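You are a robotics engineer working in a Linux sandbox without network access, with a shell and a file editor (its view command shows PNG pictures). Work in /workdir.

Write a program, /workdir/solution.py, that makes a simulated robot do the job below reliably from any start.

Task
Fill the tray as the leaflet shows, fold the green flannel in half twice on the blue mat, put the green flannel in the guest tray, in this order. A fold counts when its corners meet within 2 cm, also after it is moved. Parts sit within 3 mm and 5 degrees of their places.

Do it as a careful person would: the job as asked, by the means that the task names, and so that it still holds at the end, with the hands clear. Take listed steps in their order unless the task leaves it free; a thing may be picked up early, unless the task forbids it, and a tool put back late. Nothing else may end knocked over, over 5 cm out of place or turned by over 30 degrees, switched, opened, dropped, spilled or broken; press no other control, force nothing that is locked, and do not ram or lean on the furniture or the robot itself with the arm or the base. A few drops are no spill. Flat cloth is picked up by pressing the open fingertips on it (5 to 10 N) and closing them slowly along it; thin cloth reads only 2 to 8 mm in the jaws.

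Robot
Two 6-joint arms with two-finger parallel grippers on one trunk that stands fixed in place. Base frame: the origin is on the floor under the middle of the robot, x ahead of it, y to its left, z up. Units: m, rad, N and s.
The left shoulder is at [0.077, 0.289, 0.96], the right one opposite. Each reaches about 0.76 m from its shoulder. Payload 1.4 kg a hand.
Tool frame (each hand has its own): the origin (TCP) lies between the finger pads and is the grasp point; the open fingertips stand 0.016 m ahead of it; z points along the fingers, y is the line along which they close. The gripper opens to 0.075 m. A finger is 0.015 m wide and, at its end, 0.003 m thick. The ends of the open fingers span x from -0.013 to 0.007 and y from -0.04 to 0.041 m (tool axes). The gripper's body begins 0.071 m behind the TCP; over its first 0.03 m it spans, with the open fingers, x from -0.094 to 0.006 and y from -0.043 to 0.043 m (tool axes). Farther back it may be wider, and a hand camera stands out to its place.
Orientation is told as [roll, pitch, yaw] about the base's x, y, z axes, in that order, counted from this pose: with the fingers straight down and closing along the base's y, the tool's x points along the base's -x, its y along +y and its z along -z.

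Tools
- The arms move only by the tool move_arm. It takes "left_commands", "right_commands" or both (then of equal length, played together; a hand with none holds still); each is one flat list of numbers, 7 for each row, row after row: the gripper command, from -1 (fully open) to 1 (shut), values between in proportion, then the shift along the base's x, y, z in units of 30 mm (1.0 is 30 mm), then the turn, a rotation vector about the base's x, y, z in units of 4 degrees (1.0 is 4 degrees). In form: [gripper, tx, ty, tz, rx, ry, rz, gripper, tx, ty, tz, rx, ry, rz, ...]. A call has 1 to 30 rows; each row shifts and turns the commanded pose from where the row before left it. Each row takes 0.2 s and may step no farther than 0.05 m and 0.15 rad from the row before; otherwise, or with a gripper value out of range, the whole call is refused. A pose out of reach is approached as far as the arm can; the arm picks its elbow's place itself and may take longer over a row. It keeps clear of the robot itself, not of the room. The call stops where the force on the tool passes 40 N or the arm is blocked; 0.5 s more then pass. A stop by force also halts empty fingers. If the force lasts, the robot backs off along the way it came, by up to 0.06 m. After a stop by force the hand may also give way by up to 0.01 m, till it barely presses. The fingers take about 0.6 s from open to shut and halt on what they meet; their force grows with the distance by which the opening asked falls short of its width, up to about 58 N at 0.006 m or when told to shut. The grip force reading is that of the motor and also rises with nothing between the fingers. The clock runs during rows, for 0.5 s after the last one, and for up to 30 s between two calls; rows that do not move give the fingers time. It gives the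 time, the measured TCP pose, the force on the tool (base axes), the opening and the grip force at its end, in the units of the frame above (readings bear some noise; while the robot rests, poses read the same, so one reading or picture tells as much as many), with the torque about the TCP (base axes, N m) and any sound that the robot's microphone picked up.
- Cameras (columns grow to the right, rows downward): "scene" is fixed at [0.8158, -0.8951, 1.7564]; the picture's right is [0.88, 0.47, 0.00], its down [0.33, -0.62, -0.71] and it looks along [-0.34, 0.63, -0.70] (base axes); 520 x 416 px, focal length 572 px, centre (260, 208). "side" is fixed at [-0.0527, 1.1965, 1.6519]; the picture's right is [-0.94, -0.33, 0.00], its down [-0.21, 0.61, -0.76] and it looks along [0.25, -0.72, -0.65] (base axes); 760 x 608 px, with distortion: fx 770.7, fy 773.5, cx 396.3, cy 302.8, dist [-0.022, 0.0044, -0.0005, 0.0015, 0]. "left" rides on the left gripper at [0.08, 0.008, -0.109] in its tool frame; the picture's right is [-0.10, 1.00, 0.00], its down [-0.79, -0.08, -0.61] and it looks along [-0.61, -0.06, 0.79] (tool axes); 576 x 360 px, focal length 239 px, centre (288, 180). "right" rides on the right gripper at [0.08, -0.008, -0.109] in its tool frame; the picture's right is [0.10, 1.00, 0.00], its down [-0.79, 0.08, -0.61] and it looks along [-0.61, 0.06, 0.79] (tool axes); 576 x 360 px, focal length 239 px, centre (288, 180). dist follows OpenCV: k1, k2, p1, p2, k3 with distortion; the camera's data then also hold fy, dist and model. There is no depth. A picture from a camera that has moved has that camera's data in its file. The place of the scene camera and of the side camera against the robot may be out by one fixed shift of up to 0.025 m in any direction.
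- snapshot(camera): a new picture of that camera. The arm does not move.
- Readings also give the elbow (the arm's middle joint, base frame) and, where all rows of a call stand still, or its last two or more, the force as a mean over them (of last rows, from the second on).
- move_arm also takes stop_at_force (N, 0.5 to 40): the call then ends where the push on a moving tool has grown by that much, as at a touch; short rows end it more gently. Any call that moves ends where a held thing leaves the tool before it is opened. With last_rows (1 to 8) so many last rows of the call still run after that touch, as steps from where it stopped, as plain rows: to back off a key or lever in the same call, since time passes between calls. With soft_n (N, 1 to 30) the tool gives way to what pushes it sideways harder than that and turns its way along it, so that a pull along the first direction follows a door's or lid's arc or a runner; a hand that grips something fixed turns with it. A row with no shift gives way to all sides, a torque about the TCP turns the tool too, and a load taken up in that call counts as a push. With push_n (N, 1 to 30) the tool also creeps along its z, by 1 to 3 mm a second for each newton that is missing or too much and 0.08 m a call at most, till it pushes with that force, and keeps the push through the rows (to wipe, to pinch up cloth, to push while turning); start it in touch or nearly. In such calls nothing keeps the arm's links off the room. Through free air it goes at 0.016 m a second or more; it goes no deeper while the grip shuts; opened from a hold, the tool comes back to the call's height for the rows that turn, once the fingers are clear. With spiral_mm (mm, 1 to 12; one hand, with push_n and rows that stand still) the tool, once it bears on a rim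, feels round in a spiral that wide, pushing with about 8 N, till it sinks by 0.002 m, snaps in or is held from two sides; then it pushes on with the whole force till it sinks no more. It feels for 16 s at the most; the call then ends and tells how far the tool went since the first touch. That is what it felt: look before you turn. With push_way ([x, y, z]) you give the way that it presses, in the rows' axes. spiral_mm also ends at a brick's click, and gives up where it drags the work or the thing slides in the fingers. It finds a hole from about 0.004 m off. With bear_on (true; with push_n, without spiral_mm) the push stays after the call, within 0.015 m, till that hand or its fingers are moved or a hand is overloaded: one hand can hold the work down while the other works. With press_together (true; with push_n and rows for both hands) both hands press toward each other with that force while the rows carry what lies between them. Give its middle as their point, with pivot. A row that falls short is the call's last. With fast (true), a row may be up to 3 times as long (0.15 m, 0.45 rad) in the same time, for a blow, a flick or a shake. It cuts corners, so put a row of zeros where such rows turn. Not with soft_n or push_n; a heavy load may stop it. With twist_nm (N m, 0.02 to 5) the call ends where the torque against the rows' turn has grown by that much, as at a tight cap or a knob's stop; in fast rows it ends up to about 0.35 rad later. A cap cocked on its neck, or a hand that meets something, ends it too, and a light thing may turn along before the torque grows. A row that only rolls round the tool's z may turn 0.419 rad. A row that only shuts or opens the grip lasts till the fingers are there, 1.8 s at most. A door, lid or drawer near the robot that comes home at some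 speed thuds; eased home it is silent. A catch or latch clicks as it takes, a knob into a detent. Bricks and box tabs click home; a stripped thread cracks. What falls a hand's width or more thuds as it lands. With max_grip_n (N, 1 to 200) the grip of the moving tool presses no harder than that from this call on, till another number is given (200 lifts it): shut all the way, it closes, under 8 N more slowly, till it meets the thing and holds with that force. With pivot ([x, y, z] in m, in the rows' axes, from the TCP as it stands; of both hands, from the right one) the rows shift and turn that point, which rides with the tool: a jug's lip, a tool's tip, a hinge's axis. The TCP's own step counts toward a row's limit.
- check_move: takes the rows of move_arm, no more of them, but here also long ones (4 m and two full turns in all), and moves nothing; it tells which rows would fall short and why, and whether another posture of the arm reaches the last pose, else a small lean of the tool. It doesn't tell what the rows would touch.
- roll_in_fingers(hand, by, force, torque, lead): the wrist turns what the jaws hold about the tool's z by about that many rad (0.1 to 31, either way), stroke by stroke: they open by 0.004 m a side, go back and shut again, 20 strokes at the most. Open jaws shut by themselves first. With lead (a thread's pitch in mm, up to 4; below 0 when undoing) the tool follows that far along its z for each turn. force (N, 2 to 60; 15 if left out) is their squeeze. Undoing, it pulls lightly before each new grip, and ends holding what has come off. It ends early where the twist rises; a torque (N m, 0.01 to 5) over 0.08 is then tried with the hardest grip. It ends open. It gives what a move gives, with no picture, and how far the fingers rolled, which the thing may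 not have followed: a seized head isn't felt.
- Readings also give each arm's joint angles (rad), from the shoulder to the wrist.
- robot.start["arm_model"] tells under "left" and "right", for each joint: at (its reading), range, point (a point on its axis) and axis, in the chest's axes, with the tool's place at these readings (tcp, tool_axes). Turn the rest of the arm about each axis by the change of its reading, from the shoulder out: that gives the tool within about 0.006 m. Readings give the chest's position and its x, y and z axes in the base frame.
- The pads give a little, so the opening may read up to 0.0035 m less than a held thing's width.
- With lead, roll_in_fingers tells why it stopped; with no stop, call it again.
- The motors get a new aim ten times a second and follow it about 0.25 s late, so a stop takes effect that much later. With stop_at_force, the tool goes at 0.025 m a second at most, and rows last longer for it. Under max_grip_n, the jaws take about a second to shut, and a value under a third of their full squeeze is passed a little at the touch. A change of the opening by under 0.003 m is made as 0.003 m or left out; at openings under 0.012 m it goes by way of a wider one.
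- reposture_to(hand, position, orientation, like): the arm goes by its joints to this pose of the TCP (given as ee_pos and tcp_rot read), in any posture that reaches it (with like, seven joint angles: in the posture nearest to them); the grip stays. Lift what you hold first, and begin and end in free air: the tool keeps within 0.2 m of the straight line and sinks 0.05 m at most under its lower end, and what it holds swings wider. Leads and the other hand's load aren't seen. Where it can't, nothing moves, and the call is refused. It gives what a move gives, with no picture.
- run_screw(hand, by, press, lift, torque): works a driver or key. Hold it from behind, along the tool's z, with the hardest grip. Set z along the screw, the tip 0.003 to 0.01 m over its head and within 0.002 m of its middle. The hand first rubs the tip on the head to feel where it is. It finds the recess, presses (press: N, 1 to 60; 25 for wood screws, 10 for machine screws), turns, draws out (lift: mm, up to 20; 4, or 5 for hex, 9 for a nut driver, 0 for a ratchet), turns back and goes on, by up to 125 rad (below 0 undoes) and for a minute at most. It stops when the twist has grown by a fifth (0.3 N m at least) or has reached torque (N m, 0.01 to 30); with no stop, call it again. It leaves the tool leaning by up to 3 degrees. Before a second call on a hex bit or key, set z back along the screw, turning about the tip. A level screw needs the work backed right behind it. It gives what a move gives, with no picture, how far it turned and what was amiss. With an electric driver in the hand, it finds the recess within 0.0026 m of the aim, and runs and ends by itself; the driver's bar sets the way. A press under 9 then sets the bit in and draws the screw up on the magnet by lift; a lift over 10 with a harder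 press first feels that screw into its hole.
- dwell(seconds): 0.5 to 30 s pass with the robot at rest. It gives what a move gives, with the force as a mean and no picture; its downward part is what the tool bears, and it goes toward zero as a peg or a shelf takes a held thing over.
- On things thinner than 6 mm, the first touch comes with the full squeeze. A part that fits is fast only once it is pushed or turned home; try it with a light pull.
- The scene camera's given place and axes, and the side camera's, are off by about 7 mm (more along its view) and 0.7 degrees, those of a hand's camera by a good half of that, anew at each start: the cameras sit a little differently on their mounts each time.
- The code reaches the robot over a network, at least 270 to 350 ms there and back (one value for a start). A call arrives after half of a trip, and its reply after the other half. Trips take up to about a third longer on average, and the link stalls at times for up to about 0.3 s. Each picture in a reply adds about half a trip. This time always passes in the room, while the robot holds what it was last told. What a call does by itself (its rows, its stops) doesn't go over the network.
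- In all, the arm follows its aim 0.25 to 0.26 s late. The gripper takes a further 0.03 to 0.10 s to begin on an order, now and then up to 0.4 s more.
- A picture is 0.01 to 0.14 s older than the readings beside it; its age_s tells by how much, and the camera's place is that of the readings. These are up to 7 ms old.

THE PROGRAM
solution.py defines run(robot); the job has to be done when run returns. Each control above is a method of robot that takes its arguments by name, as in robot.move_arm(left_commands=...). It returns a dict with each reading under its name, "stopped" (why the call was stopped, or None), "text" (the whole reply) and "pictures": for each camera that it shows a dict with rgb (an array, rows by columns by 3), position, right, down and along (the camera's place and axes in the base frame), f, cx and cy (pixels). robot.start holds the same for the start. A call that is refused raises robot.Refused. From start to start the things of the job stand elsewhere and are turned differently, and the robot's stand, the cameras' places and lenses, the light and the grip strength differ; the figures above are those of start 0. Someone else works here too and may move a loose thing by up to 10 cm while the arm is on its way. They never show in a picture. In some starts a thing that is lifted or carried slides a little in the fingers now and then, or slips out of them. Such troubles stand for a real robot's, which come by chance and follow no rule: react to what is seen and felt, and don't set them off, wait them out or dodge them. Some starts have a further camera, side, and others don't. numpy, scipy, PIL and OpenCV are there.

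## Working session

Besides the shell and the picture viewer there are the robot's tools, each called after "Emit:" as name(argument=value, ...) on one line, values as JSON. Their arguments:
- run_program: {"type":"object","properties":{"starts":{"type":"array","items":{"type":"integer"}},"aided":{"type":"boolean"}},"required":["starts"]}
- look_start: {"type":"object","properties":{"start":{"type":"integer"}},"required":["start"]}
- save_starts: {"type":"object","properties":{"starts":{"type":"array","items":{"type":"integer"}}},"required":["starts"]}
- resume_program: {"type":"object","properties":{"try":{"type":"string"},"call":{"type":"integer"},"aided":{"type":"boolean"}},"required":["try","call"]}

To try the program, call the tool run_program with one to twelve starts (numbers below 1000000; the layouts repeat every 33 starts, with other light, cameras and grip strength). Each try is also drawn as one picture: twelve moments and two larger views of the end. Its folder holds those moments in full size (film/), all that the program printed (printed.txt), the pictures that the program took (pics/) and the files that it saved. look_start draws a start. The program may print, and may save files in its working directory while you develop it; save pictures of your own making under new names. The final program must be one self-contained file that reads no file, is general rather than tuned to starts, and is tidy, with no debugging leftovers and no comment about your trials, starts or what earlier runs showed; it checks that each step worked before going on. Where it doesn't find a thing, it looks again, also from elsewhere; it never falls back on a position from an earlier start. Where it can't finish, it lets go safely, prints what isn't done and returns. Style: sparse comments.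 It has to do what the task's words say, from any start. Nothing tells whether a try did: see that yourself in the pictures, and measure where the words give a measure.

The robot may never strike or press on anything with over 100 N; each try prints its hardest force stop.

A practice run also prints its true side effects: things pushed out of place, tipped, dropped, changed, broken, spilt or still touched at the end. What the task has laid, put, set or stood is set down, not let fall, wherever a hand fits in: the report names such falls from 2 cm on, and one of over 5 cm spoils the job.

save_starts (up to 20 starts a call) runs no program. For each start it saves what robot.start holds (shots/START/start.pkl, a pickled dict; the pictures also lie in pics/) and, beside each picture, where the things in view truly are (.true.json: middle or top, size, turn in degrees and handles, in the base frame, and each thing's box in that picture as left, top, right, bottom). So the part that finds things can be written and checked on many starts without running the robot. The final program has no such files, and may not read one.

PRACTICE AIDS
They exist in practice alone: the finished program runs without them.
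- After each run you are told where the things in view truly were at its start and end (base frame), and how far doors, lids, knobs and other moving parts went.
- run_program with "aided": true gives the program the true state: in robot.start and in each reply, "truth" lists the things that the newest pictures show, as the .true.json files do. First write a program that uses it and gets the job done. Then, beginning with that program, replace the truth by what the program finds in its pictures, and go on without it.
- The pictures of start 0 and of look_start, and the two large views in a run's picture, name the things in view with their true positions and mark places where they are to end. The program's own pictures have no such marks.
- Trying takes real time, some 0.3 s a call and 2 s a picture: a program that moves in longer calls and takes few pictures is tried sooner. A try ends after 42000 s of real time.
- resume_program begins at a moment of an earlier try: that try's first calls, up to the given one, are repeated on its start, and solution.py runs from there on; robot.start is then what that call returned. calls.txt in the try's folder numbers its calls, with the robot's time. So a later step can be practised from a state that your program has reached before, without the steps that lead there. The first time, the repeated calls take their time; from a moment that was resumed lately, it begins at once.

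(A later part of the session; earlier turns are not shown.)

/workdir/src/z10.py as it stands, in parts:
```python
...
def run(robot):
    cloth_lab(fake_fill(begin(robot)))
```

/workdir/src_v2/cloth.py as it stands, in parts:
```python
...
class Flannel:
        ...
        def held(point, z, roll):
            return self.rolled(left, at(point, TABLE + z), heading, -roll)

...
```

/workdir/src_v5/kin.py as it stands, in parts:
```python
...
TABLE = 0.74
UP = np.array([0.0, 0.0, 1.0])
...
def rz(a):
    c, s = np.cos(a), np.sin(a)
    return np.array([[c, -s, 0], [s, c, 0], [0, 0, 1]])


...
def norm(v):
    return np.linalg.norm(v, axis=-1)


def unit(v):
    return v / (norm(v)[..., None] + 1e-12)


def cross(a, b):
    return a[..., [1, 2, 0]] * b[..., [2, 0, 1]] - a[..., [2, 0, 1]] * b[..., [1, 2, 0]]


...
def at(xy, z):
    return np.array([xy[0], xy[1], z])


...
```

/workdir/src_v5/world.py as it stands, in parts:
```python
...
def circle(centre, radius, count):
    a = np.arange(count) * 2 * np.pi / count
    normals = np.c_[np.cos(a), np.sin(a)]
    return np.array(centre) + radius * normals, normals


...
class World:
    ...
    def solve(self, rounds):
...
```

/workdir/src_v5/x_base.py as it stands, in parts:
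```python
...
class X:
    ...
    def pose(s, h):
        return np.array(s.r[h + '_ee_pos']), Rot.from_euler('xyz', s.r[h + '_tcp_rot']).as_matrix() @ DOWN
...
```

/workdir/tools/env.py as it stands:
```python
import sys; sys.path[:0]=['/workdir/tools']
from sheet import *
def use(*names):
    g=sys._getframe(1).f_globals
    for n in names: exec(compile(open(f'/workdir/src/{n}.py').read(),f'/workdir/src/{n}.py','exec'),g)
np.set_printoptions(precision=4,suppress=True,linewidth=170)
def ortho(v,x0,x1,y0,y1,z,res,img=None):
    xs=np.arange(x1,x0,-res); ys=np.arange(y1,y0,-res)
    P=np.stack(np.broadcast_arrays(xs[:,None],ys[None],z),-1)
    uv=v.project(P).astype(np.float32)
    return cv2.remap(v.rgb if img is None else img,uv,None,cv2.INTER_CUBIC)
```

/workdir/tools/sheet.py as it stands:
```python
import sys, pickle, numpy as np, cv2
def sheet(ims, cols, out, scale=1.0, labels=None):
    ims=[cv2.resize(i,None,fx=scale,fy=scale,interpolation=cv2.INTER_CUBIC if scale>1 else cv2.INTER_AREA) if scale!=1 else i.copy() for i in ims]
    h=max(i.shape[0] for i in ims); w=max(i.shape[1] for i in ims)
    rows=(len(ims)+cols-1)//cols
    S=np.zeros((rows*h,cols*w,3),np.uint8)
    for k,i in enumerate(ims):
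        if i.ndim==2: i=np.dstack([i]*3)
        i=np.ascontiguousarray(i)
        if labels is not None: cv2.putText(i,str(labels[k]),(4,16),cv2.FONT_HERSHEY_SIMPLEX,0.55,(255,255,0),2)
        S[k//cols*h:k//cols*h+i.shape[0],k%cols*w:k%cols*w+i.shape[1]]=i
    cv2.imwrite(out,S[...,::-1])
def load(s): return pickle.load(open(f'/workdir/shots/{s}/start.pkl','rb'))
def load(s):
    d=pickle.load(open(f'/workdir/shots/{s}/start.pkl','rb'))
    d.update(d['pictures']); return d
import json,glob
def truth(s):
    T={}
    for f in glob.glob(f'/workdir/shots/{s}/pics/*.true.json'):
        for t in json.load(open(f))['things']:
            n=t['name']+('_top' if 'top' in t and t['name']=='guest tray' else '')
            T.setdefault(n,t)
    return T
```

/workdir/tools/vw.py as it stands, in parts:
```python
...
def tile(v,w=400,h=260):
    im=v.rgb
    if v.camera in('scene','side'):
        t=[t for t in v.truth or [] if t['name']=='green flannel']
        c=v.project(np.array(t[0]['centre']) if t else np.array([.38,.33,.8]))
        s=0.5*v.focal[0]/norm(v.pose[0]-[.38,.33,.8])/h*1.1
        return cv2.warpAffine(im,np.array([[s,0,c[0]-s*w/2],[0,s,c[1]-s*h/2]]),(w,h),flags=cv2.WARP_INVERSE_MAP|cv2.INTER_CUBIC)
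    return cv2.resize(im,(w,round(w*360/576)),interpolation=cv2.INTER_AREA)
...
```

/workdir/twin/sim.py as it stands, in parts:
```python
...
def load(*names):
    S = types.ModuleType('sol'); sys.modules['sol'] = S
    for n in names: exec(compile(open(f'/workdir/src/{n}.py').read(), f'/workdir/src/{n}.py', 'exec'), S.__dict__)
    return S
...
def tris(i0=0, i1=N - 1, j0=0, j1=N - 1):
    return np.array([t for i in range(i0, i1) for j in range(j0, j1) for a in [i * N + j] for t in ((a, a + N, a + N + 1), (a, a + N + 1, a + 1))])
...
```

```bash
cd /workdir/net && cat > common.py <<'EOF'
import sys; sys.path[:0]=['/workdir/tools']
from env import *
use('kin','cam','world')
SIZE, PIXEL = 96, 0.0011
def frame(eye, target, inward):
    """virtual camera looking at the target: axes and focal length"""
    z = unit(target - eye); x = unit(cross(z, UP + 0.3 * at(inward, 0)))
    return np.column_stack([x, cross(z, x), z]), norm(target - eye) / PIXEL
def homography(pose, focal, centre, R, f):
    K = np.array([[focal[0], 0, centre[0]], [0, focal[1], centre[1]], [0, 0, 1]]); c = (SIZE - 1) / 2
    return K @ pose[1].T @ R @ np.linalg.inv([[f, 0, c], [0, f, c], [0, 0, 1]])
def warp(im, H, flags=cv2.INTER_LINEAR): return cv2.warpPerspective(im, H, (SIZE, SIZE), flags=flags | cv2.WARP_INVERSE_MAP)
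def pixels(P, eye, R, f):
    c = (P - eye) @ R; return c[..., :2] / c[..., 2:] * f + (SIZE - 1) / 2
def reals(runs):
    out = []
    for r in runs: out += pickle.load(open(f'/workdir/net/real_{r}.pkl', 'rb'))
    for o in out:
        o['rgb'] = cv2.imdecode(o['png'], 1); o['mask'] = cv2.imdecode(o['free'], 0)
        left = o['tag'] == 'BAY' or (o['tag'] == 'F1' and o['camera'] == 'left')
        o['inward'] = np.array([1, -1 if left else 1]) / 2 ** .5
        o['floor'] = TABLE + 0.008 * (o['tag'] == 'BAY')
    return out
COLS = ((255,0,0),(255,255,0),(0,255,255),(255,0,255))
def show(ims, uvs, cols, out, k=2.6, labels=None):
    T = []
    for im, uv in zip(ims, uvs):
        im = cv2.resize(im, None, fx=k, fy=k, interpolation=cv2.INTER_CUBIC)
        for u, c in zip(uv, COLS):
            if np.isfinite(u).all(): cv2.circle(im, tuple(np.round((np.clip(u,-99,300) + .5) * k - .5).astype(int)), 2, c, -1)
        T.append(im)
    sheet(T, cols, out, 1, labels or [''] * len(T))
EOF
cat > s1.py <<'EOF'
from common import *
D = [o for o in reals(['045','046','047']) if o['tag'] in sys.argv[1].split(',')]
rng = np.random.default_rng(int(sys.argv[2])); ims=[];uvs=[];lab=[]
for o in [D[i] for i in rng.permutation(len(D))[:35]]:
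    P = at(np.median(o['C'],0)[:2] + 0.008 * o['inward'], o['floor'] + 0.014); R, f = frame(o['pose'][0], P, o['inward'])
    im = warp(o['rgb'], homography(o['pose'], o['focal'], o['centre'], R, f)); ims.append(im); uvs.append(pixels(o['C'], o['pose'][0], R, f))
    lab.append('%s:%d t%.1f d%.0f'%(o['run'][1:],o['start'],np.arccos(-R[2,2]),f*PIXEL*100))
show(ims,uvs,7,'../v/a.png',2.5,lab)
EOF
python s1.py F2,BAY 0 && echo ok
```

```text
ok
```

View /workdir/v/a.png

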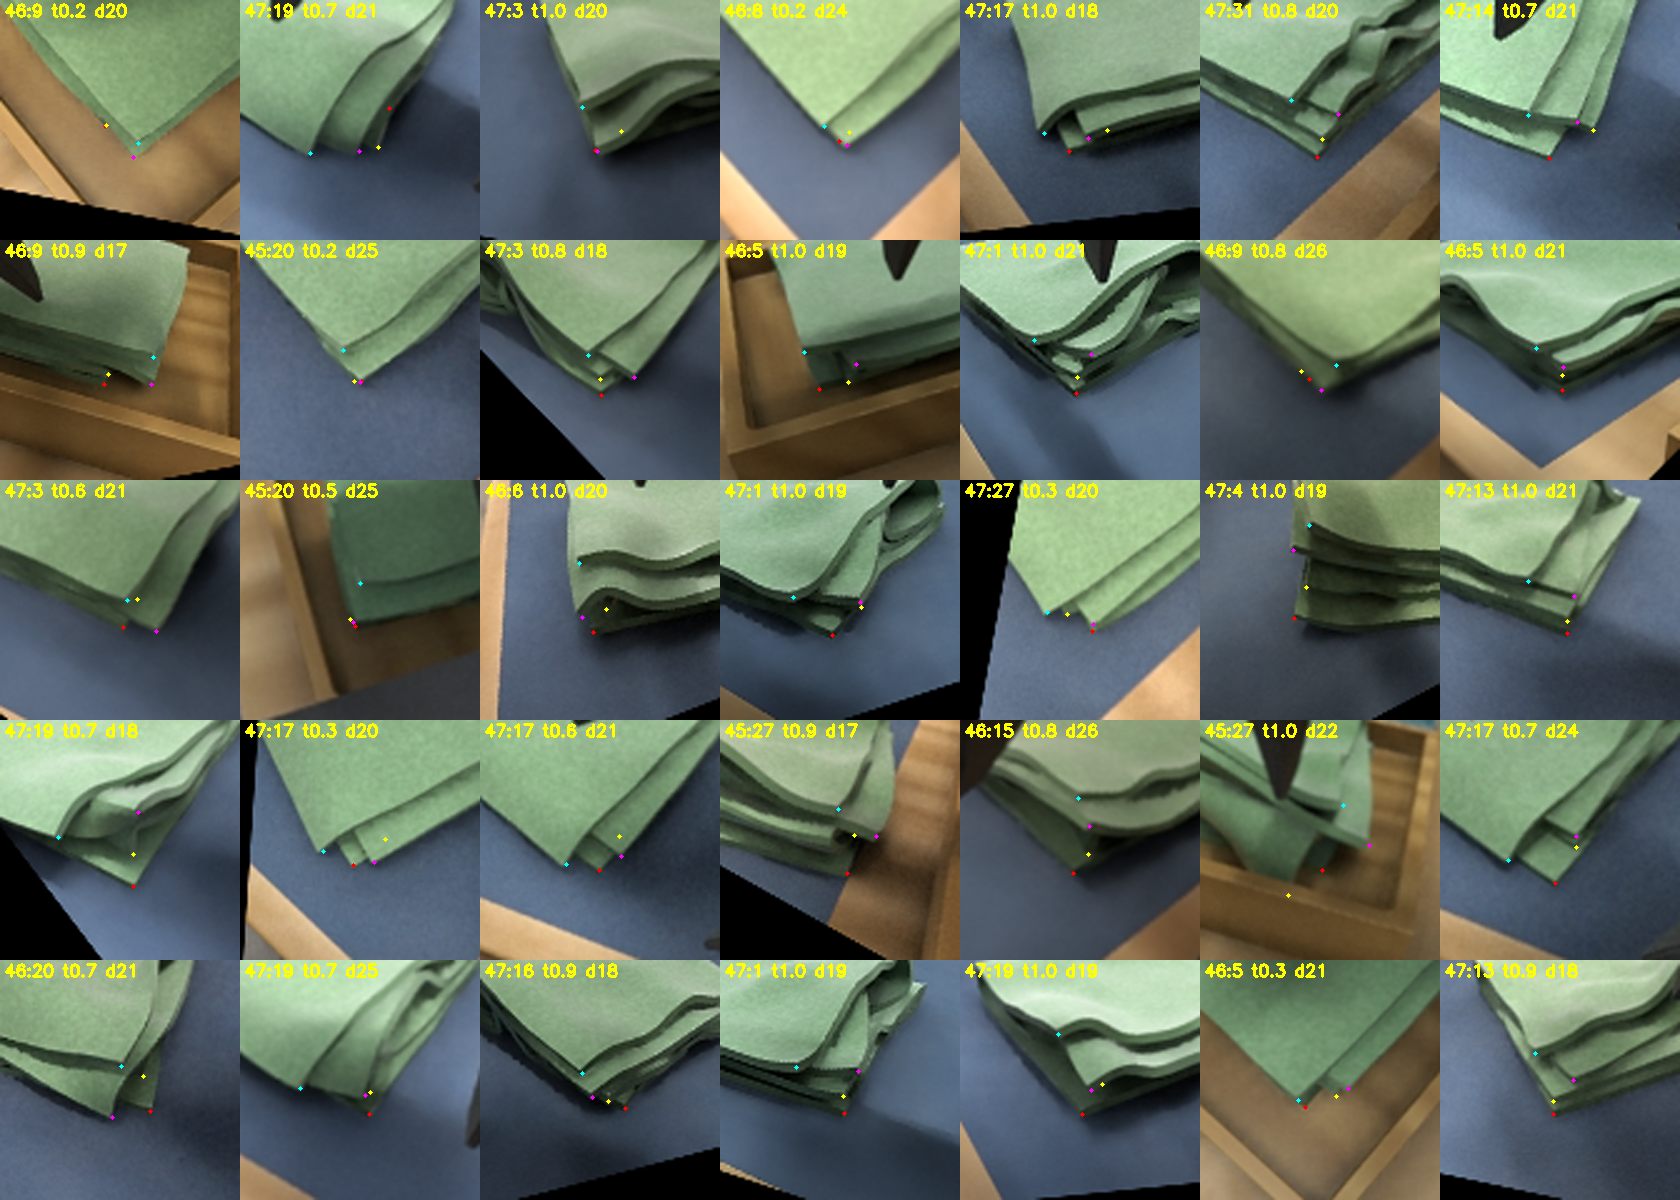

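```bash
cd /workdir/net && cat > synth.py <<'EOF'
from common import *
import time
cv2.setNumThreads(1)
U1 = np.array([0,5,10,16,22,28,35,42,50,58,68,80,95,112,132,155.]); N = len(U1)
GU, GV = np.meshgrid(U1, U1, indexing='ij')
I = np.arange(N * N).reshape(N, N)
FACE = np.vstack([np.stack([I[:-1,:-1], I[1:,:-1], I[1:,1:]], -1).reshape(-1,3), np.stack([I[:-1,:-1], I[1:,1:], I[:-1,1:]], -1).reshape(-1,3)])
S2 = 2 * SIZE
def raster(uv, depth, tris, size):
    """index of the nearest triangle per pixel, by painting far to near"""
    P = uv[tris]
    ok = (P.max(1) > 0).all(1) & (P.min(1) < size).all(1) & (np.abs(P).max((1, 2)) < 3000)
    ids = np.flatnonzero(ok); ids = ids[np.argsort(-depth[tris[ids]].mean(1))]
    im = np.full((size, size), -1, np.int32); Q = np.round(P * 16).astype(np.int32); fill = cv2.fillConvexPoly
    for k in ids.tolist(): fill(im, Q[k], k, 8, 4)
    return im
def planes(uv, values, tris):
    A = np.concatenate([uv[tris], np.ones((len(tris), 3, 1))], 2)
    bad = np.abs(np.linalg.det(A)) < 0.3; A[bad] = np.eye(3)
    V = values[tris]; C = np.linalg.solve(A, V); C[bad] = 0; C[bad, 2] = V[bad].mean(1)
    return C.astype(np.float32), V.min(1).astype(np.float32), V.max(1).astype(np.float32)
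def smooth(rng, n, cells, size=None):
    return cv2.resize(rng.standard_normal((cells, cells)).astype(np.float32), size or (n, n), interpolation=cv2.INTER_CUBIC)
def curl(P, rng, way, deep, r, most, sign):
    d = deep - (GU * way[0] + GV * way[1]); d0 = np.maximum(d, 0); phi = np.minimum(d0 / r, most); rest = d0 - r * phi
    P[..., :2] += ((d0 - r * np.sin(phi) - rest * np.cos(most)))[..., None] * way
    h = r * (1 - np.cos(phi)) + rest * np.sin(most)
    P[..., 2] += h if sign > 0 else h.max() * np.exp(-(np.maximum(-d - deep, 0) / 35) ** 2) - h
def layers(rng, count):
    """midsurfaces in mm, bottom to top"""
    sd = rng.choice([4, 6, 8, 11, 16], p=[.2, .3, .25, .15, .1]); diag = np.array([1, -1]) / 2 ** .5
    def off(k=1): return rng.standard_normal(2) * sd * .7 * k + diag * rng.standard_normal() * sd * .7 * k
    o = [np.zeros(2), off()]
    if count == 4:
        b = off() + [0, rng.uniform(0, 9)]; o += [b + off(.8) + np.array([rng.uniform(-2, 10), -rng.uniform(0, 20)]), b]
    if rng.random() < .07: o[rng.integers(count)] += rng.standard_normal(2) * 28
    if count == 2 and rng.random() < .5: o[1] += [rng.uniform(0, 18), 0]
    gx = np.arange(-80, 200, 4.); floor = np.zeros((len(gx), len(gx)), np.float32); out = []
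    wavy = rng.choice([.25, .6, 1.]); hem = rng.random() < .22; hemway = np.eye(2)[rng.integers(2)] if rng.random() < .7 else unit(rng.random(2) + .1)
    hemargs = rng.uniform(28, 60), rng.uniform(18, 45), rng.uniform(.3, 1.2); first_hem = rng.choice([count - 1, count - 2, count - 2, count - 2, max(count - 3, 0)])
    for k in range(count):
        P = np.stack([GU, GV, 0 * GU], -1)
        for a in (0, 1):
            P[..., a] += np.interp(GV if a == 0 else GU, np.arange(0, 160, 31), np.r_[0, rng.standard_normal(5) * 1.6 * wavy * (1 + (k > 0))]) * np.exp(-(GU if a == 0 else GV) / 80)
        P[..., :2] = cv2.blur(P[..., :2] - np.stack([GU, GV], -1), (3, 3)) + np.stack([GU, GV], -1)
        gap = np.abs(smooth(rng, N, 5)) * rng.uniform(0, 1.2) * (k > 0) + 0 * GU
        for _ in range(rng.poisson(wavy * (.25, 1. if count == 2 else .6, 1.8, 1.4)[k])):
            a = rng.integers(2); s, t = (GU, GV) if a else (GV, GU)
            c = rng.uniform(15, 140) if rng.random() < .8 else rng.uniform(-10, 15); h = min(rng.exponential(8) + 2, 26) * (.6 if c < 15 else 1)
            bump = h * np.exp(-((s - c - t * rng.uniform(-.5, .5)) / rng.uniform(16, 34)) ** 2) * np.exp(-(t / rng.uniform(50, 200)) ** 2)
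            gap = np.maximum(gap, bump) + .3 * np.minimum(gap, bump)
        if k >= 2: gap += rng.uniform(0, 1) ** 3 * 9 + rng.uniform(0, 14) * np.clip((GV - 60) / 80, 0, 1) ** 2
        if k in (1, 3): gap += rng.uniform(0, 14) * np.clip((GU - 70) / 70, 0, 1) ** 2
        th = -(o[k] @ diag) / 220 * -1 + rng.standard_normal() * .035
        R = rz(th); flat = P @ R.T + [*o[k], 0]
        def under(Q): return cv2.remap(floor, ((Q[..., 1] + 80) / 4).astype('f'), ((Q[..., 0] + 80) / 4).astype('f'), cv2.INTER_LINEAR, borderMode=cv2.BORDER_REPLICATE)
        curled = False
        if hem and k >= first_hem:
            curl(P, rng, hemway, hemargs[0] + rng.uniform(-6, 6), hemargs[1], hemargs[2] * rng.uniform(.8, 1.1), 1); curled = True
            P[..., :2] -= (P[0, 0, :2] * rng.uniform(.6, 1))
        elif rng.random() < .035:
            way = np.eye(2)[rng.integers(2)] if rng.random() < .3 else unit(np.array([1, 1.]) + rng.uniform(-.4, .4, 2))
            curl(P, rng, way, rng.uniform(24, 45), rng.uniform(4.5, 9), rng.uniform(1.5, np.pi), rng.choice([-1, 1]))
        P = P @ R.T + [*o[k], 0]
        base = under(P) + 3 - rng.uniform(0, 1.) * (k > 0)
        if curled: P[..., 2] = np.maximum(base, P[..., 2] + 3 + 6 * k) + gap * .6
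        else: P[..., 2] += base + gap
        P[..., 2] = np.maximum(P[..., 2], 3); out.append(P)
        uv = (P.reshape(-1, 3)[:, [1, 0]] + 80) / 4; z = P.reshape(-1, 3)[:, 2] + 3
        im = raster(uv, -z, FACE, len(gx)); top = np.where(im >= 0, z[FACE].mean(1)[im], 0).astype(np.float32)
        floor = np.maximum(floor, top); slope = rng.uniform(.12, .75) * 4; f = floor.copy()
        for _ in range(9): f = np.maximum(f, cv2.dilate(f, np.ones((3, 3))) - slope)
        f = cv2.GaussianBlur(f, (0, 0), 1.6); floor = np.maximum(f, cv2.GaussianBlur(floor, (0, 0), .8)); 
    return out
def solid(P, rng):
    du, dv = np.gradient(P, U1, axis=0), np.gradient(P, U1, axis=1); n = unit(np.cross(du, dv)); t = rng.uniform(2.6, 3.2)
    V, Nn, T = [(P + t * n).reshape(-1, 3), (P - t * n).reshape(-1, 3)], [n.reshape(-1, 3), -n.reshape(-1, 3)], [FACE, FACE[:, ::-1] + N * N]; base = 2 * N * N
    for p, m, side, flip in ((P[:, 0], n[:, 0], -unit(dv[:, 0]), 0), (P[0], n[0], -unit(du[0]), 1), (P[:, -1], n[:, -1], unit(dv[:, -1]), 1), (P[-1], n[-1], unit(du[-1]), 0)):
        V += [p + t * m, p - t * m]; Nn += [unit(side + .15 * m), side]; a = base + np.arange(N - 1)
        F = np.vstack([np.c_[a, a + N, a + N + 1], np.c_[a, a + N + 1, a + 1]]); T.append(F[:, ::-1] if flip else F); base += 2 * N
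    return np.vstack(V), np.vstack(Nn), np.vstack(T)
def box(lo, hi):
    V, Nn, T = [], [], []
    for a in range(3):
        for s in (0, 1):
            b, c = (a + 1) % 3, (a + 2) % 3; nb, nc = (max(1, int((hi[i] - lo[i]) / 30)) for i in (b, c))
            g = np.zeros((nb + 1, nc + 1, 3)); g[..., a] = (lo, hi)[s][a]; g[..., b] = np.linspace(lo[b], hi[b], nb + 1)[:, None]; g[..., c] = np.linspace(lo[c], hi[c], nc + 1)
            J = np.arange(g.size // 3).reshape(nb + 1, nc + 1) + sum(map(len, V))
            F = np.vstack([np.stack([J[:-1,:-1], J[1:,:-1], J[1:,1:]], -1).reshape(-1,3), np.stack([J[:-1,:-1], J[1:,1:], J[:-1,1:]], -1).reshape(-1,3)])
            V.append(g.reshape(-1, 3)); Nn.append(np.tile(np.eye(3)[a] * (2 * s - 1), (g.size // 3, 1))); T.append(F if s else F[:, ::-1])
    return np.vstack(V), np.vstack(Nn), np.vstack(T)
def draw(things, project, size, depth, normal=None, who=None):
    for k, (V, Nn, T) in enumerate(things):
        uv, d = project(V); a, b = uv[T[:, 1]] - uv[T[:, 0]], uv[T[:, 2]] - uv[T[:, 0]]
        T = T[(a[:, 0] * b[:, 1] - a[:, 1] * b[:, 0] < 0) & (d[T].min(1) > 20)]
        if not len(T): continue
        im = raster(uv, d, T, size); y, x = np.nonzero(im >= 0); t = im[y, x]
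        C, lo, hi = planes(uv, np.c_[d, Nn] if normal is not None else d[:, None], T); xf, yf = x.astype('f'), y.astype('f')
        z = np.clip(C[t, 0, 0] * xf + C[t, 1, 0] * yf + C[t, 2, 0], lo[t, 0], hi[t, 0]); near = z < depth[y, x]
        y, x, t = y[near], x[near], t[near]; depth[y, x] = z[near]
        if normal is not None:
            c = C[t]; normal[y, x] = np.clip(c[:, 0, 1:] * xf[near, None] + c[:, 1, 1:] * yf[near, None] + c[:, 2, 1:], lo[t, 1:], hi[t, 1:]); who[y, x] = k
def shadow_map(things, L):
    z = -L; x = unit(np.cross(z, [0, 1, .01])); R = np.column_stack([x, np.cross(z, x), z]); c = np.array([30, 30, 10]); size, step = 150, 1.5
    def project(V): q = (V - c) @ R.astype(V.dtype); return q[..., :2] / step + size / 2, q[..., 2] + 500
    D = np.full((size, size), 1e4, np.float32); draw(things, project, size, D)
    def lit(P, bias):
        uv, d = project(P); return (d - bias < cv2.remap(D, uv.astype('f'), None, cv2.INTER_NEAREST, borderValue=1e4)).astype('f')
    return lit
GRID = np.stack(np.meshgrid(np.arange(S2), np.arange(S2)), -1).astype('f')
def scene(rng, views=3):
    count = 4 if rng.random() < .88 else 2
    Ls = layers(rng, count); things = [solid(P, rng) for P in Ls]; C = np.array([P[0, 0] for P in Ls])
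    bay = rng.random() < .42; lo = np.min([P[..., :2].reshape(-1, 2).min(0) for P in Ls], 0)
    wood = np.array([205, 155, 100.]) * np.exp(rng.standard_normal(3) * .05); mat = np.array([88, 110, 150.]) * np.exp(rng.standard_normal(3) * .07) * rng.uniform(.8, 1.15)
    traycol = np.array([200, 150, 92.]) * np.exp(rng.standard_normal(3) * .05) * rng.uniform(.75, 1.1); green = np.array([165, 208, 158.]) * np.exp(rng.standard_normal(3) * .025)
    Rw = rz(rng.standard_normal() * .09); w = lo - rng.uniform(2, 42, 2)
    if bay:
        for a, b in (((w[0] - 8, w[1] - 8, -8), (w[0], 210, 20)), ((w[0], w[1] - 8, -8), (210, w[1], 20))):
            V, Nn, T = box(a, b); things.append((V @ Rw.T, Nn @ Rw.T, T))
    else: w = lo - rng.uniform(2, 110, 2)
    az = rng.uniform(-np.pi, np.pi); tl = rng.uniform(.05, .85); L = np.array([np.sin(tl) * np.cos(az), np.sin(tl) * np.sin(az), np.cos(tl)])
    az = rng.uniform(-np.pi, np.pi); tl = rng.uniform(.3, 1.3); L2 = np.array([np.sin(tl) * np.cos(az), np.sin(tl) * np.sin(az), np.cos(tl)])
    lit, sky = shadow_map(things, L), shadow_map(things, unit(np.array([0, 0, 1.]) + rng.standard_normal(3) * .08))
    amb, sun, fill, head = rng.uniform(.16, .4), rng.uniform(.15, .6), rng.uniform(0, .3), rng.uniform(0, .22); skyk = rng.uniform(.1, .35)
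    cast = np.exp(rng.standard_normal(3) * [.07, .0, .09]); aok, aos = rng.uniform(.15, .7), rng.uniform(5, 16); occ = rng.uniform(0, .7)
    out = []
    for _ in range(views):
        inward = rz(rng.standard_normal() * .12)[:2, :2] @ np.array([1, 1]) / 2 ** .5
        target = at(np.median(C, 0)[:2] + 8 * inward + rng.standard_normal(2) * rng.choice([5, 10]), 14)
        tilt = rng.uniform(.05, .4) if rng.random() < .25 else rng.uniform(.45, 1.15); az = np.pi / 4 + rng.uniform(-1.1, 1.1); dist = rng.uniform(155, 265)
        eye = target - dist * np.array([np.sin(tilt) * np.cos(az), np.sin(tilt) * np.sin(az), -np.cos(tilt)])
        R, f = frame(eye / 1000, target / 1000, inward); f2 = 2 * f
        def project(V): c = (V - eye) @ R; return c[:, :2] / np.maximum(c[:, 2:], 1) * f2 + (S2 - 1) / 2, c[:, 2]
        rays = (np.dstack([(GRID - (S2 - 1) / 2) / f2, np.ones((S2, S2))]) @ R.T).astype('f')
        depth = (-eye[2] / np.minimum(rays[..., 2], -.02)).astype('f'); normal = np.zeros((S2, S2, 3), 'f'); normal[..., 2] = 1; who = np.full((S2, S2), -1, np.int8)
        draw(things, project, S2, depth, normal, who)
        P = eye.astype('f') + rays * depth[..., None]; q = P[..., :2] @ Rw[:2, :2].astype('f')
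        col = np.empty((S2, S2, 3), 'f'); outside = [(q[..., a] < w[a]) for a in (0, 1)]
        grain = 1 + rng.uniform(.02, .1) * cv2.remap(rng.standard_normal((64, 64)).astype('f'), (q * np.float32(rng.permutation([.01, .12])) + 32) % 63, None, cv2.INTER_LINEAR)
        if bay: col[:] = traycol; col[outside[0]] = wood; col[outside[1]] = wood if rng.random() < .7 else mat
        else: col[:] = mat; col[outside[0] | outside[1]] = wood * 1.1
        col[who >= count] = traycol; cloth = (who >= 0) & (who < count)
        col *= np.where(col[..., 0] > col[..., 2], grain, 1)[..., None]; col[cloth] = green
        tex = cv2.remap(rng.standard_normal((128, 128)).astype('f'), (q * np.float32(rng.uniform(.4, .9)) + 500) % 127, None, cv2.INTER_LINEAR)
        col *= (1 + tex * np.where(cloth, rng.uniform(.005, .035), .012))[..., None]
        Pb = P + normal * 1.2; n = normal
        blot = np.clip(smooth(rng, S2, rng.integers(2, 4)) * rng.uniform(.5, 5) + rng.uniform(0, 3), 0, 1)
        s = cv2.GaussianBlur(lit(Pb, 1.5), (0, 0), rng.uniform(.6, 3.5)); k = cv2.GaussianBlur(sky(P + normal * 2.5, 2), (0, 0), rng.uniform(1.5, 5))
        ao = 0
        for sg in (aos, aos / 3):
            dz = (depth - cv2.GaussianBlur(depth, (0, 0), sg)) if sg < 6 else depth - cv2.resize(cv2.GaussianBlur(depth[::4, ::4], (0, 0), sg / 4), (S2, S2))
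            ao = ao + np.clip((dz - .3) / (sg * .45 + 1.5), 0, 1) / 2
        light = (amb + skyk * (n[..., 2] * .5 + .5) ** 2 + fill * np.maximum(n @ L2.astype('f'), 0) * (.5 + .5 * k)) * (1 - occ * (1 - k)) + sun * np.maximum(n @ L.astype('f'), 0) * s * blot + head * np.maximum(-(n @ R[:, 2].astype('f')), 0)
        light = light * (1 - aok * ao) / (amb + skyk + fill * L2[2] + sun * L[2] + head * .7)
        im = cv2.resize(col * light[..., None] * cast.astype('f'), (SIZE, SIZE), interpolation=cv2.INTER_AREA)
        uv = pixels(C, eye, R, f)
        if count == 2: uv = np.array([uv[0], [np.nan] * 2, [np.nan] * 2, uv[1]])
        out.append((np.clip(im * rng.uniform(.75, 1.1), 0, 255).astype(np.uint8), uv.astype('f'), tilt))
    return out
if __name__ == '__main__':
    rng = np.random.default_rng(int(sys.argv[1])); t = time.time()
    if len(sys.argv) == 2:
        D = [v for _ in range(18) for v in scene(rng, 2)][:35]; print((time.time() - t) / 36)
        show([d[0] for d in D], [d[1][[0, 1, 3, 2]] for d in D], 7, '../v/a.png', 2.5)
    else:
        for part in range(int(sys.argv[2])):
            D = [v for _ in range(1000) for v in scene(rng, 4)]
            np.savez(f'syn_{sys.argv[1]}_{part}.npz', im=np.array([d[0] for d in D]), uv=np.array([d[1] for d in D]), tilt=np.float32([d[2] for d in D])); print(part, time.time() - t, flush=True)
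EOF
OPENBLAS_NUM_THREADS=1 python synth.py 0 && echo ok
```

```text
0.024367292722066242
ok
```

View /workdir/v/a.png

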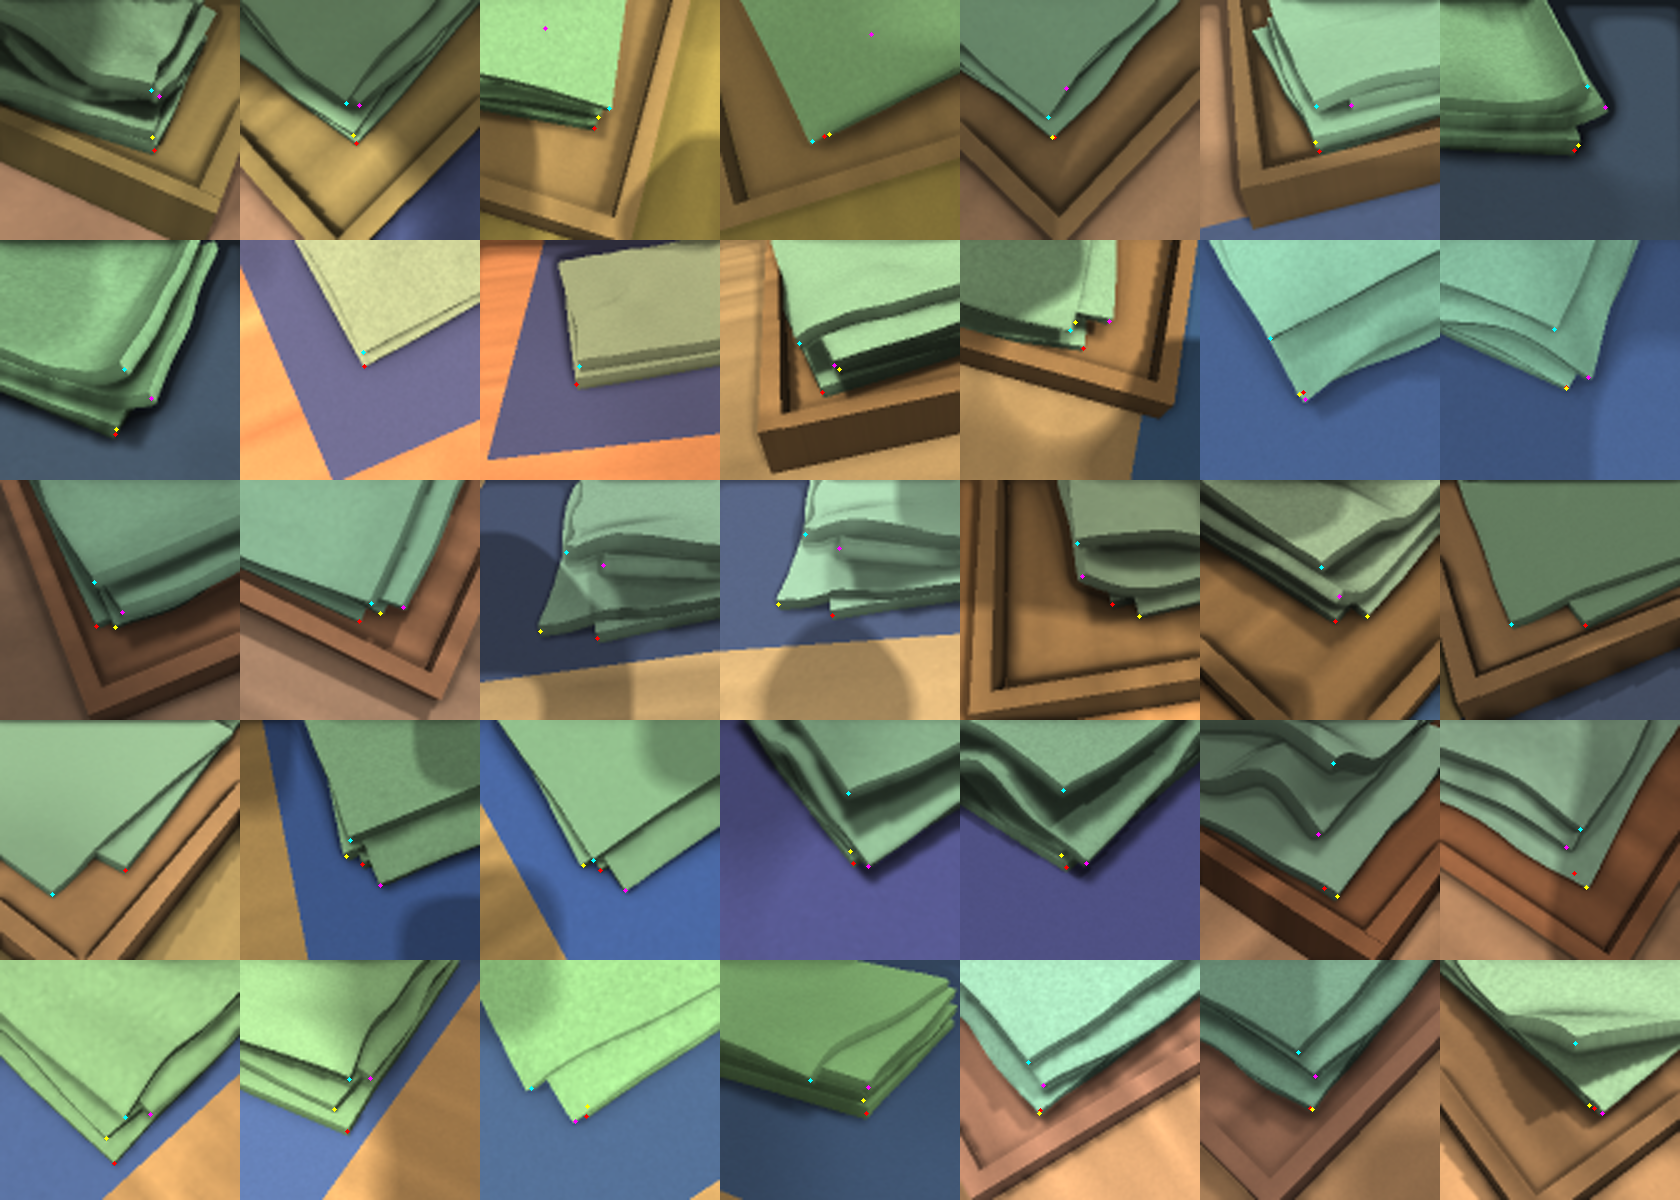

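```bash
cd /workdir/net && sed -i 's/t = rng.uniform(2.6, 3.2)/t = THICK[0]/; s/^def solid(P, rng):/THICK = [3.]\ndef solid(P, rng):/; s/    Ls = layers(rng, count); things/    THICK[0] = rng.uniform(2.1, 3.1); Ls = layers(rng, count); things/; s/\* \[.07, .0, .09\]/* [.05, .0, .07]/; s/slope = rng.uniform(.12, .75) \* 4/slope = rng.uniform(.08, .65) * 4/' synth.py && (OPENBLAS_NUM_THREADS=1 nohup nice -n 15 python synth.py 1 24 > gen1.log 2>&1 &) ; (OPENBLAS_NUM_THREADS=1 nohup nice -n 15 python synth.py 2 24 > gen2.log 2>&1 &) 
cat > model.py <<'EOF'
from common import *
from scipy.linalg.blas import sgemm
F = np.float32
def fold(x): n, h, w, c = x.shape; return x.reshape(n, h // 2, 2, w // 2, 2, c).transpose(0, 1, 3, 2, 4, 5).reshape(n, h // 2, w // 2, 4 * c)
def unfold(x): n, h, w, c = x.shape; return x.reshape(n, h, w, 2, 2, c // 4).transpose(0, 1, 3, 2, 4, 5).reshape(n, 2 * h, 2 * w, c // 4)
def padded(x, relu=False):
    n, h, w, c = x.shape; m = n * (h + 1) * (w + 1); buf = np.zeros((m + 2 * (w + 2), c), F)
    view = buf[w + 2:w + 2 + m].reshape(n, h + 1, w + 1, c)[:, :h, :w]
    if relu: np.maximum(x, 0, out=view)
    else: view[...] = x
    return buf, m
def offs(w): return [w + 2 + i * (w + 1) + j for i in (-1, 0, 1) for j in (-1, 0, 1)]
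def taps(buf, m, w, Ws, out):
    for a in range(0, m, 1024):
        b = min(m, a + 1024); o = out[a:b].T
        for k, W in zip(offs(w), Ws): sgemm(1., W.T, buf[k + a:k + b].T, 1., o, overwrite_c=1)
    return out
class Conv:
    def __init__(s, rng, k, ci, co, gain=1., relu=True):
        s.k, s.relu = k, relu; s.W = (rng.standard_normal((k * k, ci, co)) * gain * (2 / (k * k * ci)) ** .5).astype(F); s.b = np.zeros(co, F)
    def __call__(s, x):
        n, h, w, c = x.shape; s.x = x
        if s.k == 1:
            s.a = (np.maximum(x, 0) if s.relu else x).reshape(-1, c); return (s.a @ s.W[0] + s.b).reshape(n, h, w, -1)
        s.a, m = padded(x, s.relu); out = np.empty((m, len(s.b)), F); out[:] = s.b
        return taps(s.a, m, w, s.W, out).reshape(n, h + 1, w + 1, -1)[:, :h, :w]
    def back(s, g, need=True):
        n, h, w, c = s.x.shape
        if s.k == 1:
            g = g.reshape(-1, g.shape[-1]); s.gW += (s.a.T @ g)[None]; s.gb += np.ones(len(g), F) @ g; d = (g @ s.W[0].T).reshape(s.x.shape)
        else:
            gb, m = padded(g); G = gb[w + 2:w + 2 + m]; s.gb += np.ones(m, F) @ G
            for t, k in enumerate(offs(w)): s.gW[t] += s.a[k:k + m].T @ G
            if not need: return None
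            d = taps(gb, m, w, np.ascontiguousarray(s.W[::-1].transpose(0, 2, 1)), np.zeros((m, c), F)).reshape(n, h + 1, w + 1, c)[:, :h, :w]
        return d * (s.x > 0) if s.relu else d
class Net:
    def __init__(s, A=16, B=32, C=48, nb=1, nc=2, nd=1, seed=0):
        r = np.random.default_rng(seed); s.cfg = A, B, C, nb, nc, nd
        def blocks(n, c): return [(Conv(r, 3, c, c), Conv(r, 3, c, c, .2)) for _ in range(n)]
        s.a1, s.a2, s.b0 = Conv(r, 3, 16, A, relu=False), Conv(r, 3, A, A), Conv(r, 1, 4 * A, B); s.bs = blocks(nb, B)
        s.c0 = Conv(r, 1, 4 * B, C); s.cs = blocks(nc, C); s.up = Conv(r, 1, C, 4 * B, .5); s.ds = blocks(nd, B); s.head = Conv(r, 1, B, 16, .1)
        s.all = [s.a1, s.a2, s.b0, *sum(s.bs, ()), s.c0, *sum(s.cs, ()), s.up, *sum(s.ds, ()), s.head]
    def __call__(s, x):
        def res(x, bl):
            for p, q in bl: x = x + q(p(x))
            return x
        b = res(s.b0(fold(s.a2(s.a1(fold(x))))), s.bs)
        return unfold(s.head(res(b + unfold(s.up(res(s.c0(fold(b)), s.cs))), s.ds)))
    def back(s, g):
        def res(g, bl):
            for p, q in bl[::-1]: g = g + p.back(q.back(g))
            return g
        g = res(s.head.back(fold(g)), s.ds)
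        g = g + unfold(s.c0.back(res(s.up.back(fold(g)), s.cs)))
        s.a1.back(s.a2.back(unfold(s.b0.back(res(g, s.bs)))), False)
    def save(s, path): pickle.dump((s.cfg, [(c.W, c.b) for c in s.all]), open(path, 'wb'))
def loadnet(path):
    cfg, P = pickle.load(open(path, 'rb')); n = Net(*cfg)
    for c, (W, b) in zip(n.all, P): c.W, c.b = W.astype(F), b.astype(F)
    return n
def features(im, mask, tilt):
    L = np.log(im.astype(F) + 10); g = L[..., 1]; m = mask.astype(F)
    return np.dstack([2 * (g - (g * m).sum() / max(m.sum(), 1)), 3 * (g - L[..., 0]), 3 * (g - L[..., 2]), np.full_like(g, tilt + .3)]) * m[..., None]
def logsoft(o):
    o = np.ascontiguousarray(o.transpose(0, 3, 1, 2)); o = o - o.max((2, 3), keepdims=True); return o - np.log(np.exp(o).sum((2, 3), keepdims=True))
def real_crop(o, P, inward, scale=1.):
    R, f = frame(o['pose'][0], P, inward); f *= scale; H = homography(o['pose'], o['focal'], o['centre'], R, f)
    return warp(o['rgb'], H), warp(o['mask'], H, cv2.INTER_NEAREST), np.arccos(-R[2, 2]), R, f
def labels(o):
    C = o['C']; return C[[0, 1, 3, 2]] if len(C) == 4 else np.array([C[0], [np.nan] * 3, [np.nan] * 3, C[1]])
EOF
cat > train.py <<'EOF'
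from model import *
import time, argparse
cv2.setNumThreads(1)
ap = argparse.ArgumentParser()
for k, v in dict(name='a', steps=20000, cfg='16,32,48,1,2,1', real=0., runs='045,046,047', init='', lr=.01, hold='', batch=32, teach='').items(): ap.add_argument('--' + k, type=type(v), default=v)
A = ap.parse_args(); rng = np.random.default_rng()
R = reals(A.runs.split(',')); held = lambda o: A.hold == 'all' or (A.hold and o['start'] % 3 == int(A.hold))
train, test = [o for o in R if not held(o)], [o for o in R if held(o)] or R[::3]
train += [o for o in train if len(o['C']) == 4]
def degrade(im, strong):
    im = im.astype(F); s = rng.uniform(.25, 1.25) if strong else rng.uniform(-.8, .8)
    if s > .3: im = cv2.GaussianBlur(im, (0, 0), s)
    if rng.random() < .5: im = im + F(rng.uniform(0, 1.0 if strong else .5)) * (im - cv2.GaussianBlur(im, (0, 0), rng.uniform(.7, 1.5)))
    if strong:
        g = im[..., 1:2]; im = g + cv2.GaussianBlur(im - g, (0, 0), rng.uniform(.3, 1.3))
    a, b = rng.integers(0, 400, 2); im = im + NOISE[rng.integers(2), a:a + SIZE, b:b + SIZE] * F(rng.uniform(0, 4 if strong else 2))
    im = np.clip(im * np.exp(rng.standard_normal(3) * .03 + rng.standard_normal() * .1).astype(F), 0, 255)
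    return 170 * (im / 170) ** F(np.exp(rng.standard_normal() * .13))
NOISE = rng.standard_normal((2, 512, 512, 3)).astype(F) * .6 + rng.standard_normal((2, 512, 512, 1)).astype(F) * .8; NOISE[1] = cv2.GaussianBlur(NOISE[1], (0, 0), .7) * 2
def holes(mask, p):
    if rng.random() < .3 * p:
        t = np.array([rng.uniform(0, 96), rng.uniform(-5, 42)]); a = -np.pi / 2 + rng.uniform(-.8, .8)
        cv2.fillConvexPoly(mask, np.int32([t + [-2, 0], t + [2, 0], t + 120 * np.array([np.cos(a + .3), np.sin(a + .3)]), t + 120 * np.array([np.cos(a - .3), np.sin(a - .3)])]), 0)
    if rng.random() < .25 * p:
        a = rng.uniform(-.5, np.pi + .5); n = np.array([np.cos(a), np.sin(a)]); t = 48 + n * rng.uniform(25, 55); e = np.array([-n[1], n[0]]) * 200
        cv2.fillConvexPoly(mask, np.int32([t + e, t - e, t - e + 200 * n, t + e + 200 * n]), 0)
    return mask
def real_sample(o, aug):
    j = rng.standard_normal(2) * rng.choice([.005, .01]) * aug; inward = rz(rng.standard_normal() * .15 * aug)[:2, :2] @ o['inward']
    P = at(np.median(o['C'], 0)[:2] + .008 * inward + j, o['floor'] + .014)
    im, mask, tilt, Rm, f = real_crop(o, P, inward, np.exp(rng.standard_normal() * .05 * aug)); uv = pixels(labels(o), o['pose'][0], Rm, f)
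    return (features(degrade(im, 0), holes(mask, .5), tilt + rng.standard_normal() * .04) if aug else features(im, mask, tilt)), uv
def synth():
    while True:
        for p in rng.permutation(glob.glob('syn_*.npz')):
            try: D = np.load(p); im, uv, tilt = D['im'], D['uv'], D['tilt']
            except Exception: continue
            for i in rng.permutation(len(im)): yield features(degrade(im[i], 1), holes(np.ones((SIZE, SIZE), np.uint8), 1), tilt[i]), uv[i]
S = synth(); CELL = np.arange(48) * 2 + .5
def targets(uv):
    ok = np.isfinite(uv[..., 0]); u = np.clip(np.nan_to_num(uv), 0, 95)
    gx, gy = (np.exp(-.5 * ((CELL - u[..., k, None]) / 1.15) ** 2) for k in (0, 1))
    return (gy[..., :, None] * gx[..., None, :] / (gx.sum(-1) * gy.sum(-1))[..., None, None] * ok[..., None, None]).astype(F), ok
def evaluate(net):
    E = []; NL = []
    for a in range(0, len(test), 8):
        x, uv = map(np.array, zip(*[real_sample(o, 0) for o in test[a:a + 8]])); lp = logsoft(net(x)); T, ok = targets(uv); p = np.exp(lp)
        e = norm(np.stack([p.sum(2) @ CELL, p.sum(3) @ CELL], -1) - uv); four = ok.all(1); E.append(e[four]); NL.append(-(T * lp).sum((2, 3))[four])
    return 'real nll %s med %s' % (np.vstack(NL).mean(0).round(2), np.median(np.vstack(E), 0).round(1))
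net = loadnet(A.init) if A.init else Net(*map(int, A.cfg.split(','))); print('params', sum(c.W.size for c in net.all))
for c in net.all: c.m = np.zeros_like(c.W); c.v = np.zeros_like(c.W); c.mb = np.zeros_like(c.b); c.vb = np.zeros_like(c.b)
def ortho_(G):
    X = G.T / (np.linalg.norm(G) + 1e-9) if G.shape[0] > G.shape[1] else G / (np.linalg.norm(G) + 1e-9)
    for _ in range(5): M = X @ X.T; X = 3.4445 * X + (-4.775 * M + 2.0315 * M @ M) @ X
    return X.T if G.shape[0] > G.shape[1] else X
t0 = time.time(); run = []
for step in range(1, A.steps + 1):
    for c in net.all: c.gW = np.zeros_like(c.W); c.gb = np.zeros_like(c.b)
    for _ in range(A.batch // 4):
        B = []
        for _ in range(4):
            x, uv = real_sample(train[rng.integers(len(train))], 1) if rng.random() < A.real else next(S)
            if rng.random() < .5: x, uv = x[:, ::-1], np.c_[95 - uv[:, 0], uv[:, 1]]
            B.append((x, uv))
        x, uv = map(np.array, zip(*B)); lp = logsoft(net(x)); T, ok = targets(uv); run.append(np.where(ok, -(T * lp).sum((2, 3)), np.nan))
        net.back(np.ascontiguousarray(((np.exp(lp) * ok[..., None, None] - T) / F(A.batch)).transpose(0, 2, 3, 1), F))
    lr = A.lr * min(1, step / 100) * min(1, 1.4 * (1 - step / A.steps) + .01)
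    for c in net.all:
        c.mb = .9 * c.mb + .1 * c.gb; c.vb = .99 * c.vb + .01 * c.gb ** 2; c.b -= F(lr * .2) * c.mb / (np.sqrt(c.vb / (1 - .99 ** step)) + 1e-8)
        c.m = F(.93) * c.m + c.gW
        if c is net.head:
            c.v = .99 * c.v + .01 * c.gW ** 2; c.W -= F(lr * .2 * .07) * c.m / (np.sqrt(c.v / (1 - .99 ** step)) + 1e-8)
        else:
            G = (c.gW + F(.93) * c.m).reshape(-1, c.W.shape[2]); c.W *= F(1 - lr * .015); c.W -= (F(lr * max(1, G.shape[1] / G.shape[0]) ** .5) * ortho_(G)).reshape(c.W.shape)
    if step % max(A.steps // 30, 50) == 0 or step == A.steps:
        print(step, '%.0fs' % (time.time() - t0), np.nanmean(np.vstack(run), 0).round(2), evaluate(net), flush=True); run = []; net.save(A.name + '.pkl')
EOF
sleep 100; cat gen1.log; OPENBLAS_NUM_THREADS=1 timeout 300 python train.py --steps 400 --hold all
```

```text
0 78.86793327331543
params 139264
50 7s [7.62 7.63 7.64 7.66] real nll [7.07 7.21 7.06 7.24] med [12.   7.9 12.3 11.3]
100 13s [5.36 5.49 5.69 5.8 ] real nll [4.44 5.54 4.58 4.7 ] med [5.6 7.9 9.2 8.3]
150 21s [4.25 4.69 4.49 4.11] real nll [3.94 5.33 3.99 3.76] med [4.7 7.5 7.6 5. ]
200 28s [3.98 4.32 4.07 3.31] real nll [3.7  5.16 3.92 3.43] med [4.1 7.6 7.8 3.6]
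250 35s [3.77 4.2  3.83 3.08] real nll [3.78 5.11 3.79 3.08] med [5.  7.4 7.1 2.3]
300 42s [3.66 4.04 3.72 2.89] real nll [3.47 4.99 3.65 2.97] med [3.1 6.8 6.1 1.8]
350 50s [3.52 3.93 3.51 2.83] real nll [3.43 4.93 3.61 2.94] med [3.3 6.4 6.1 1.7]
400 57s [3.48 3.95 3.44 2.78] real nll [3.42 4.93 3.61 2.93] med [3.  6.3 5.3 1.6]
```

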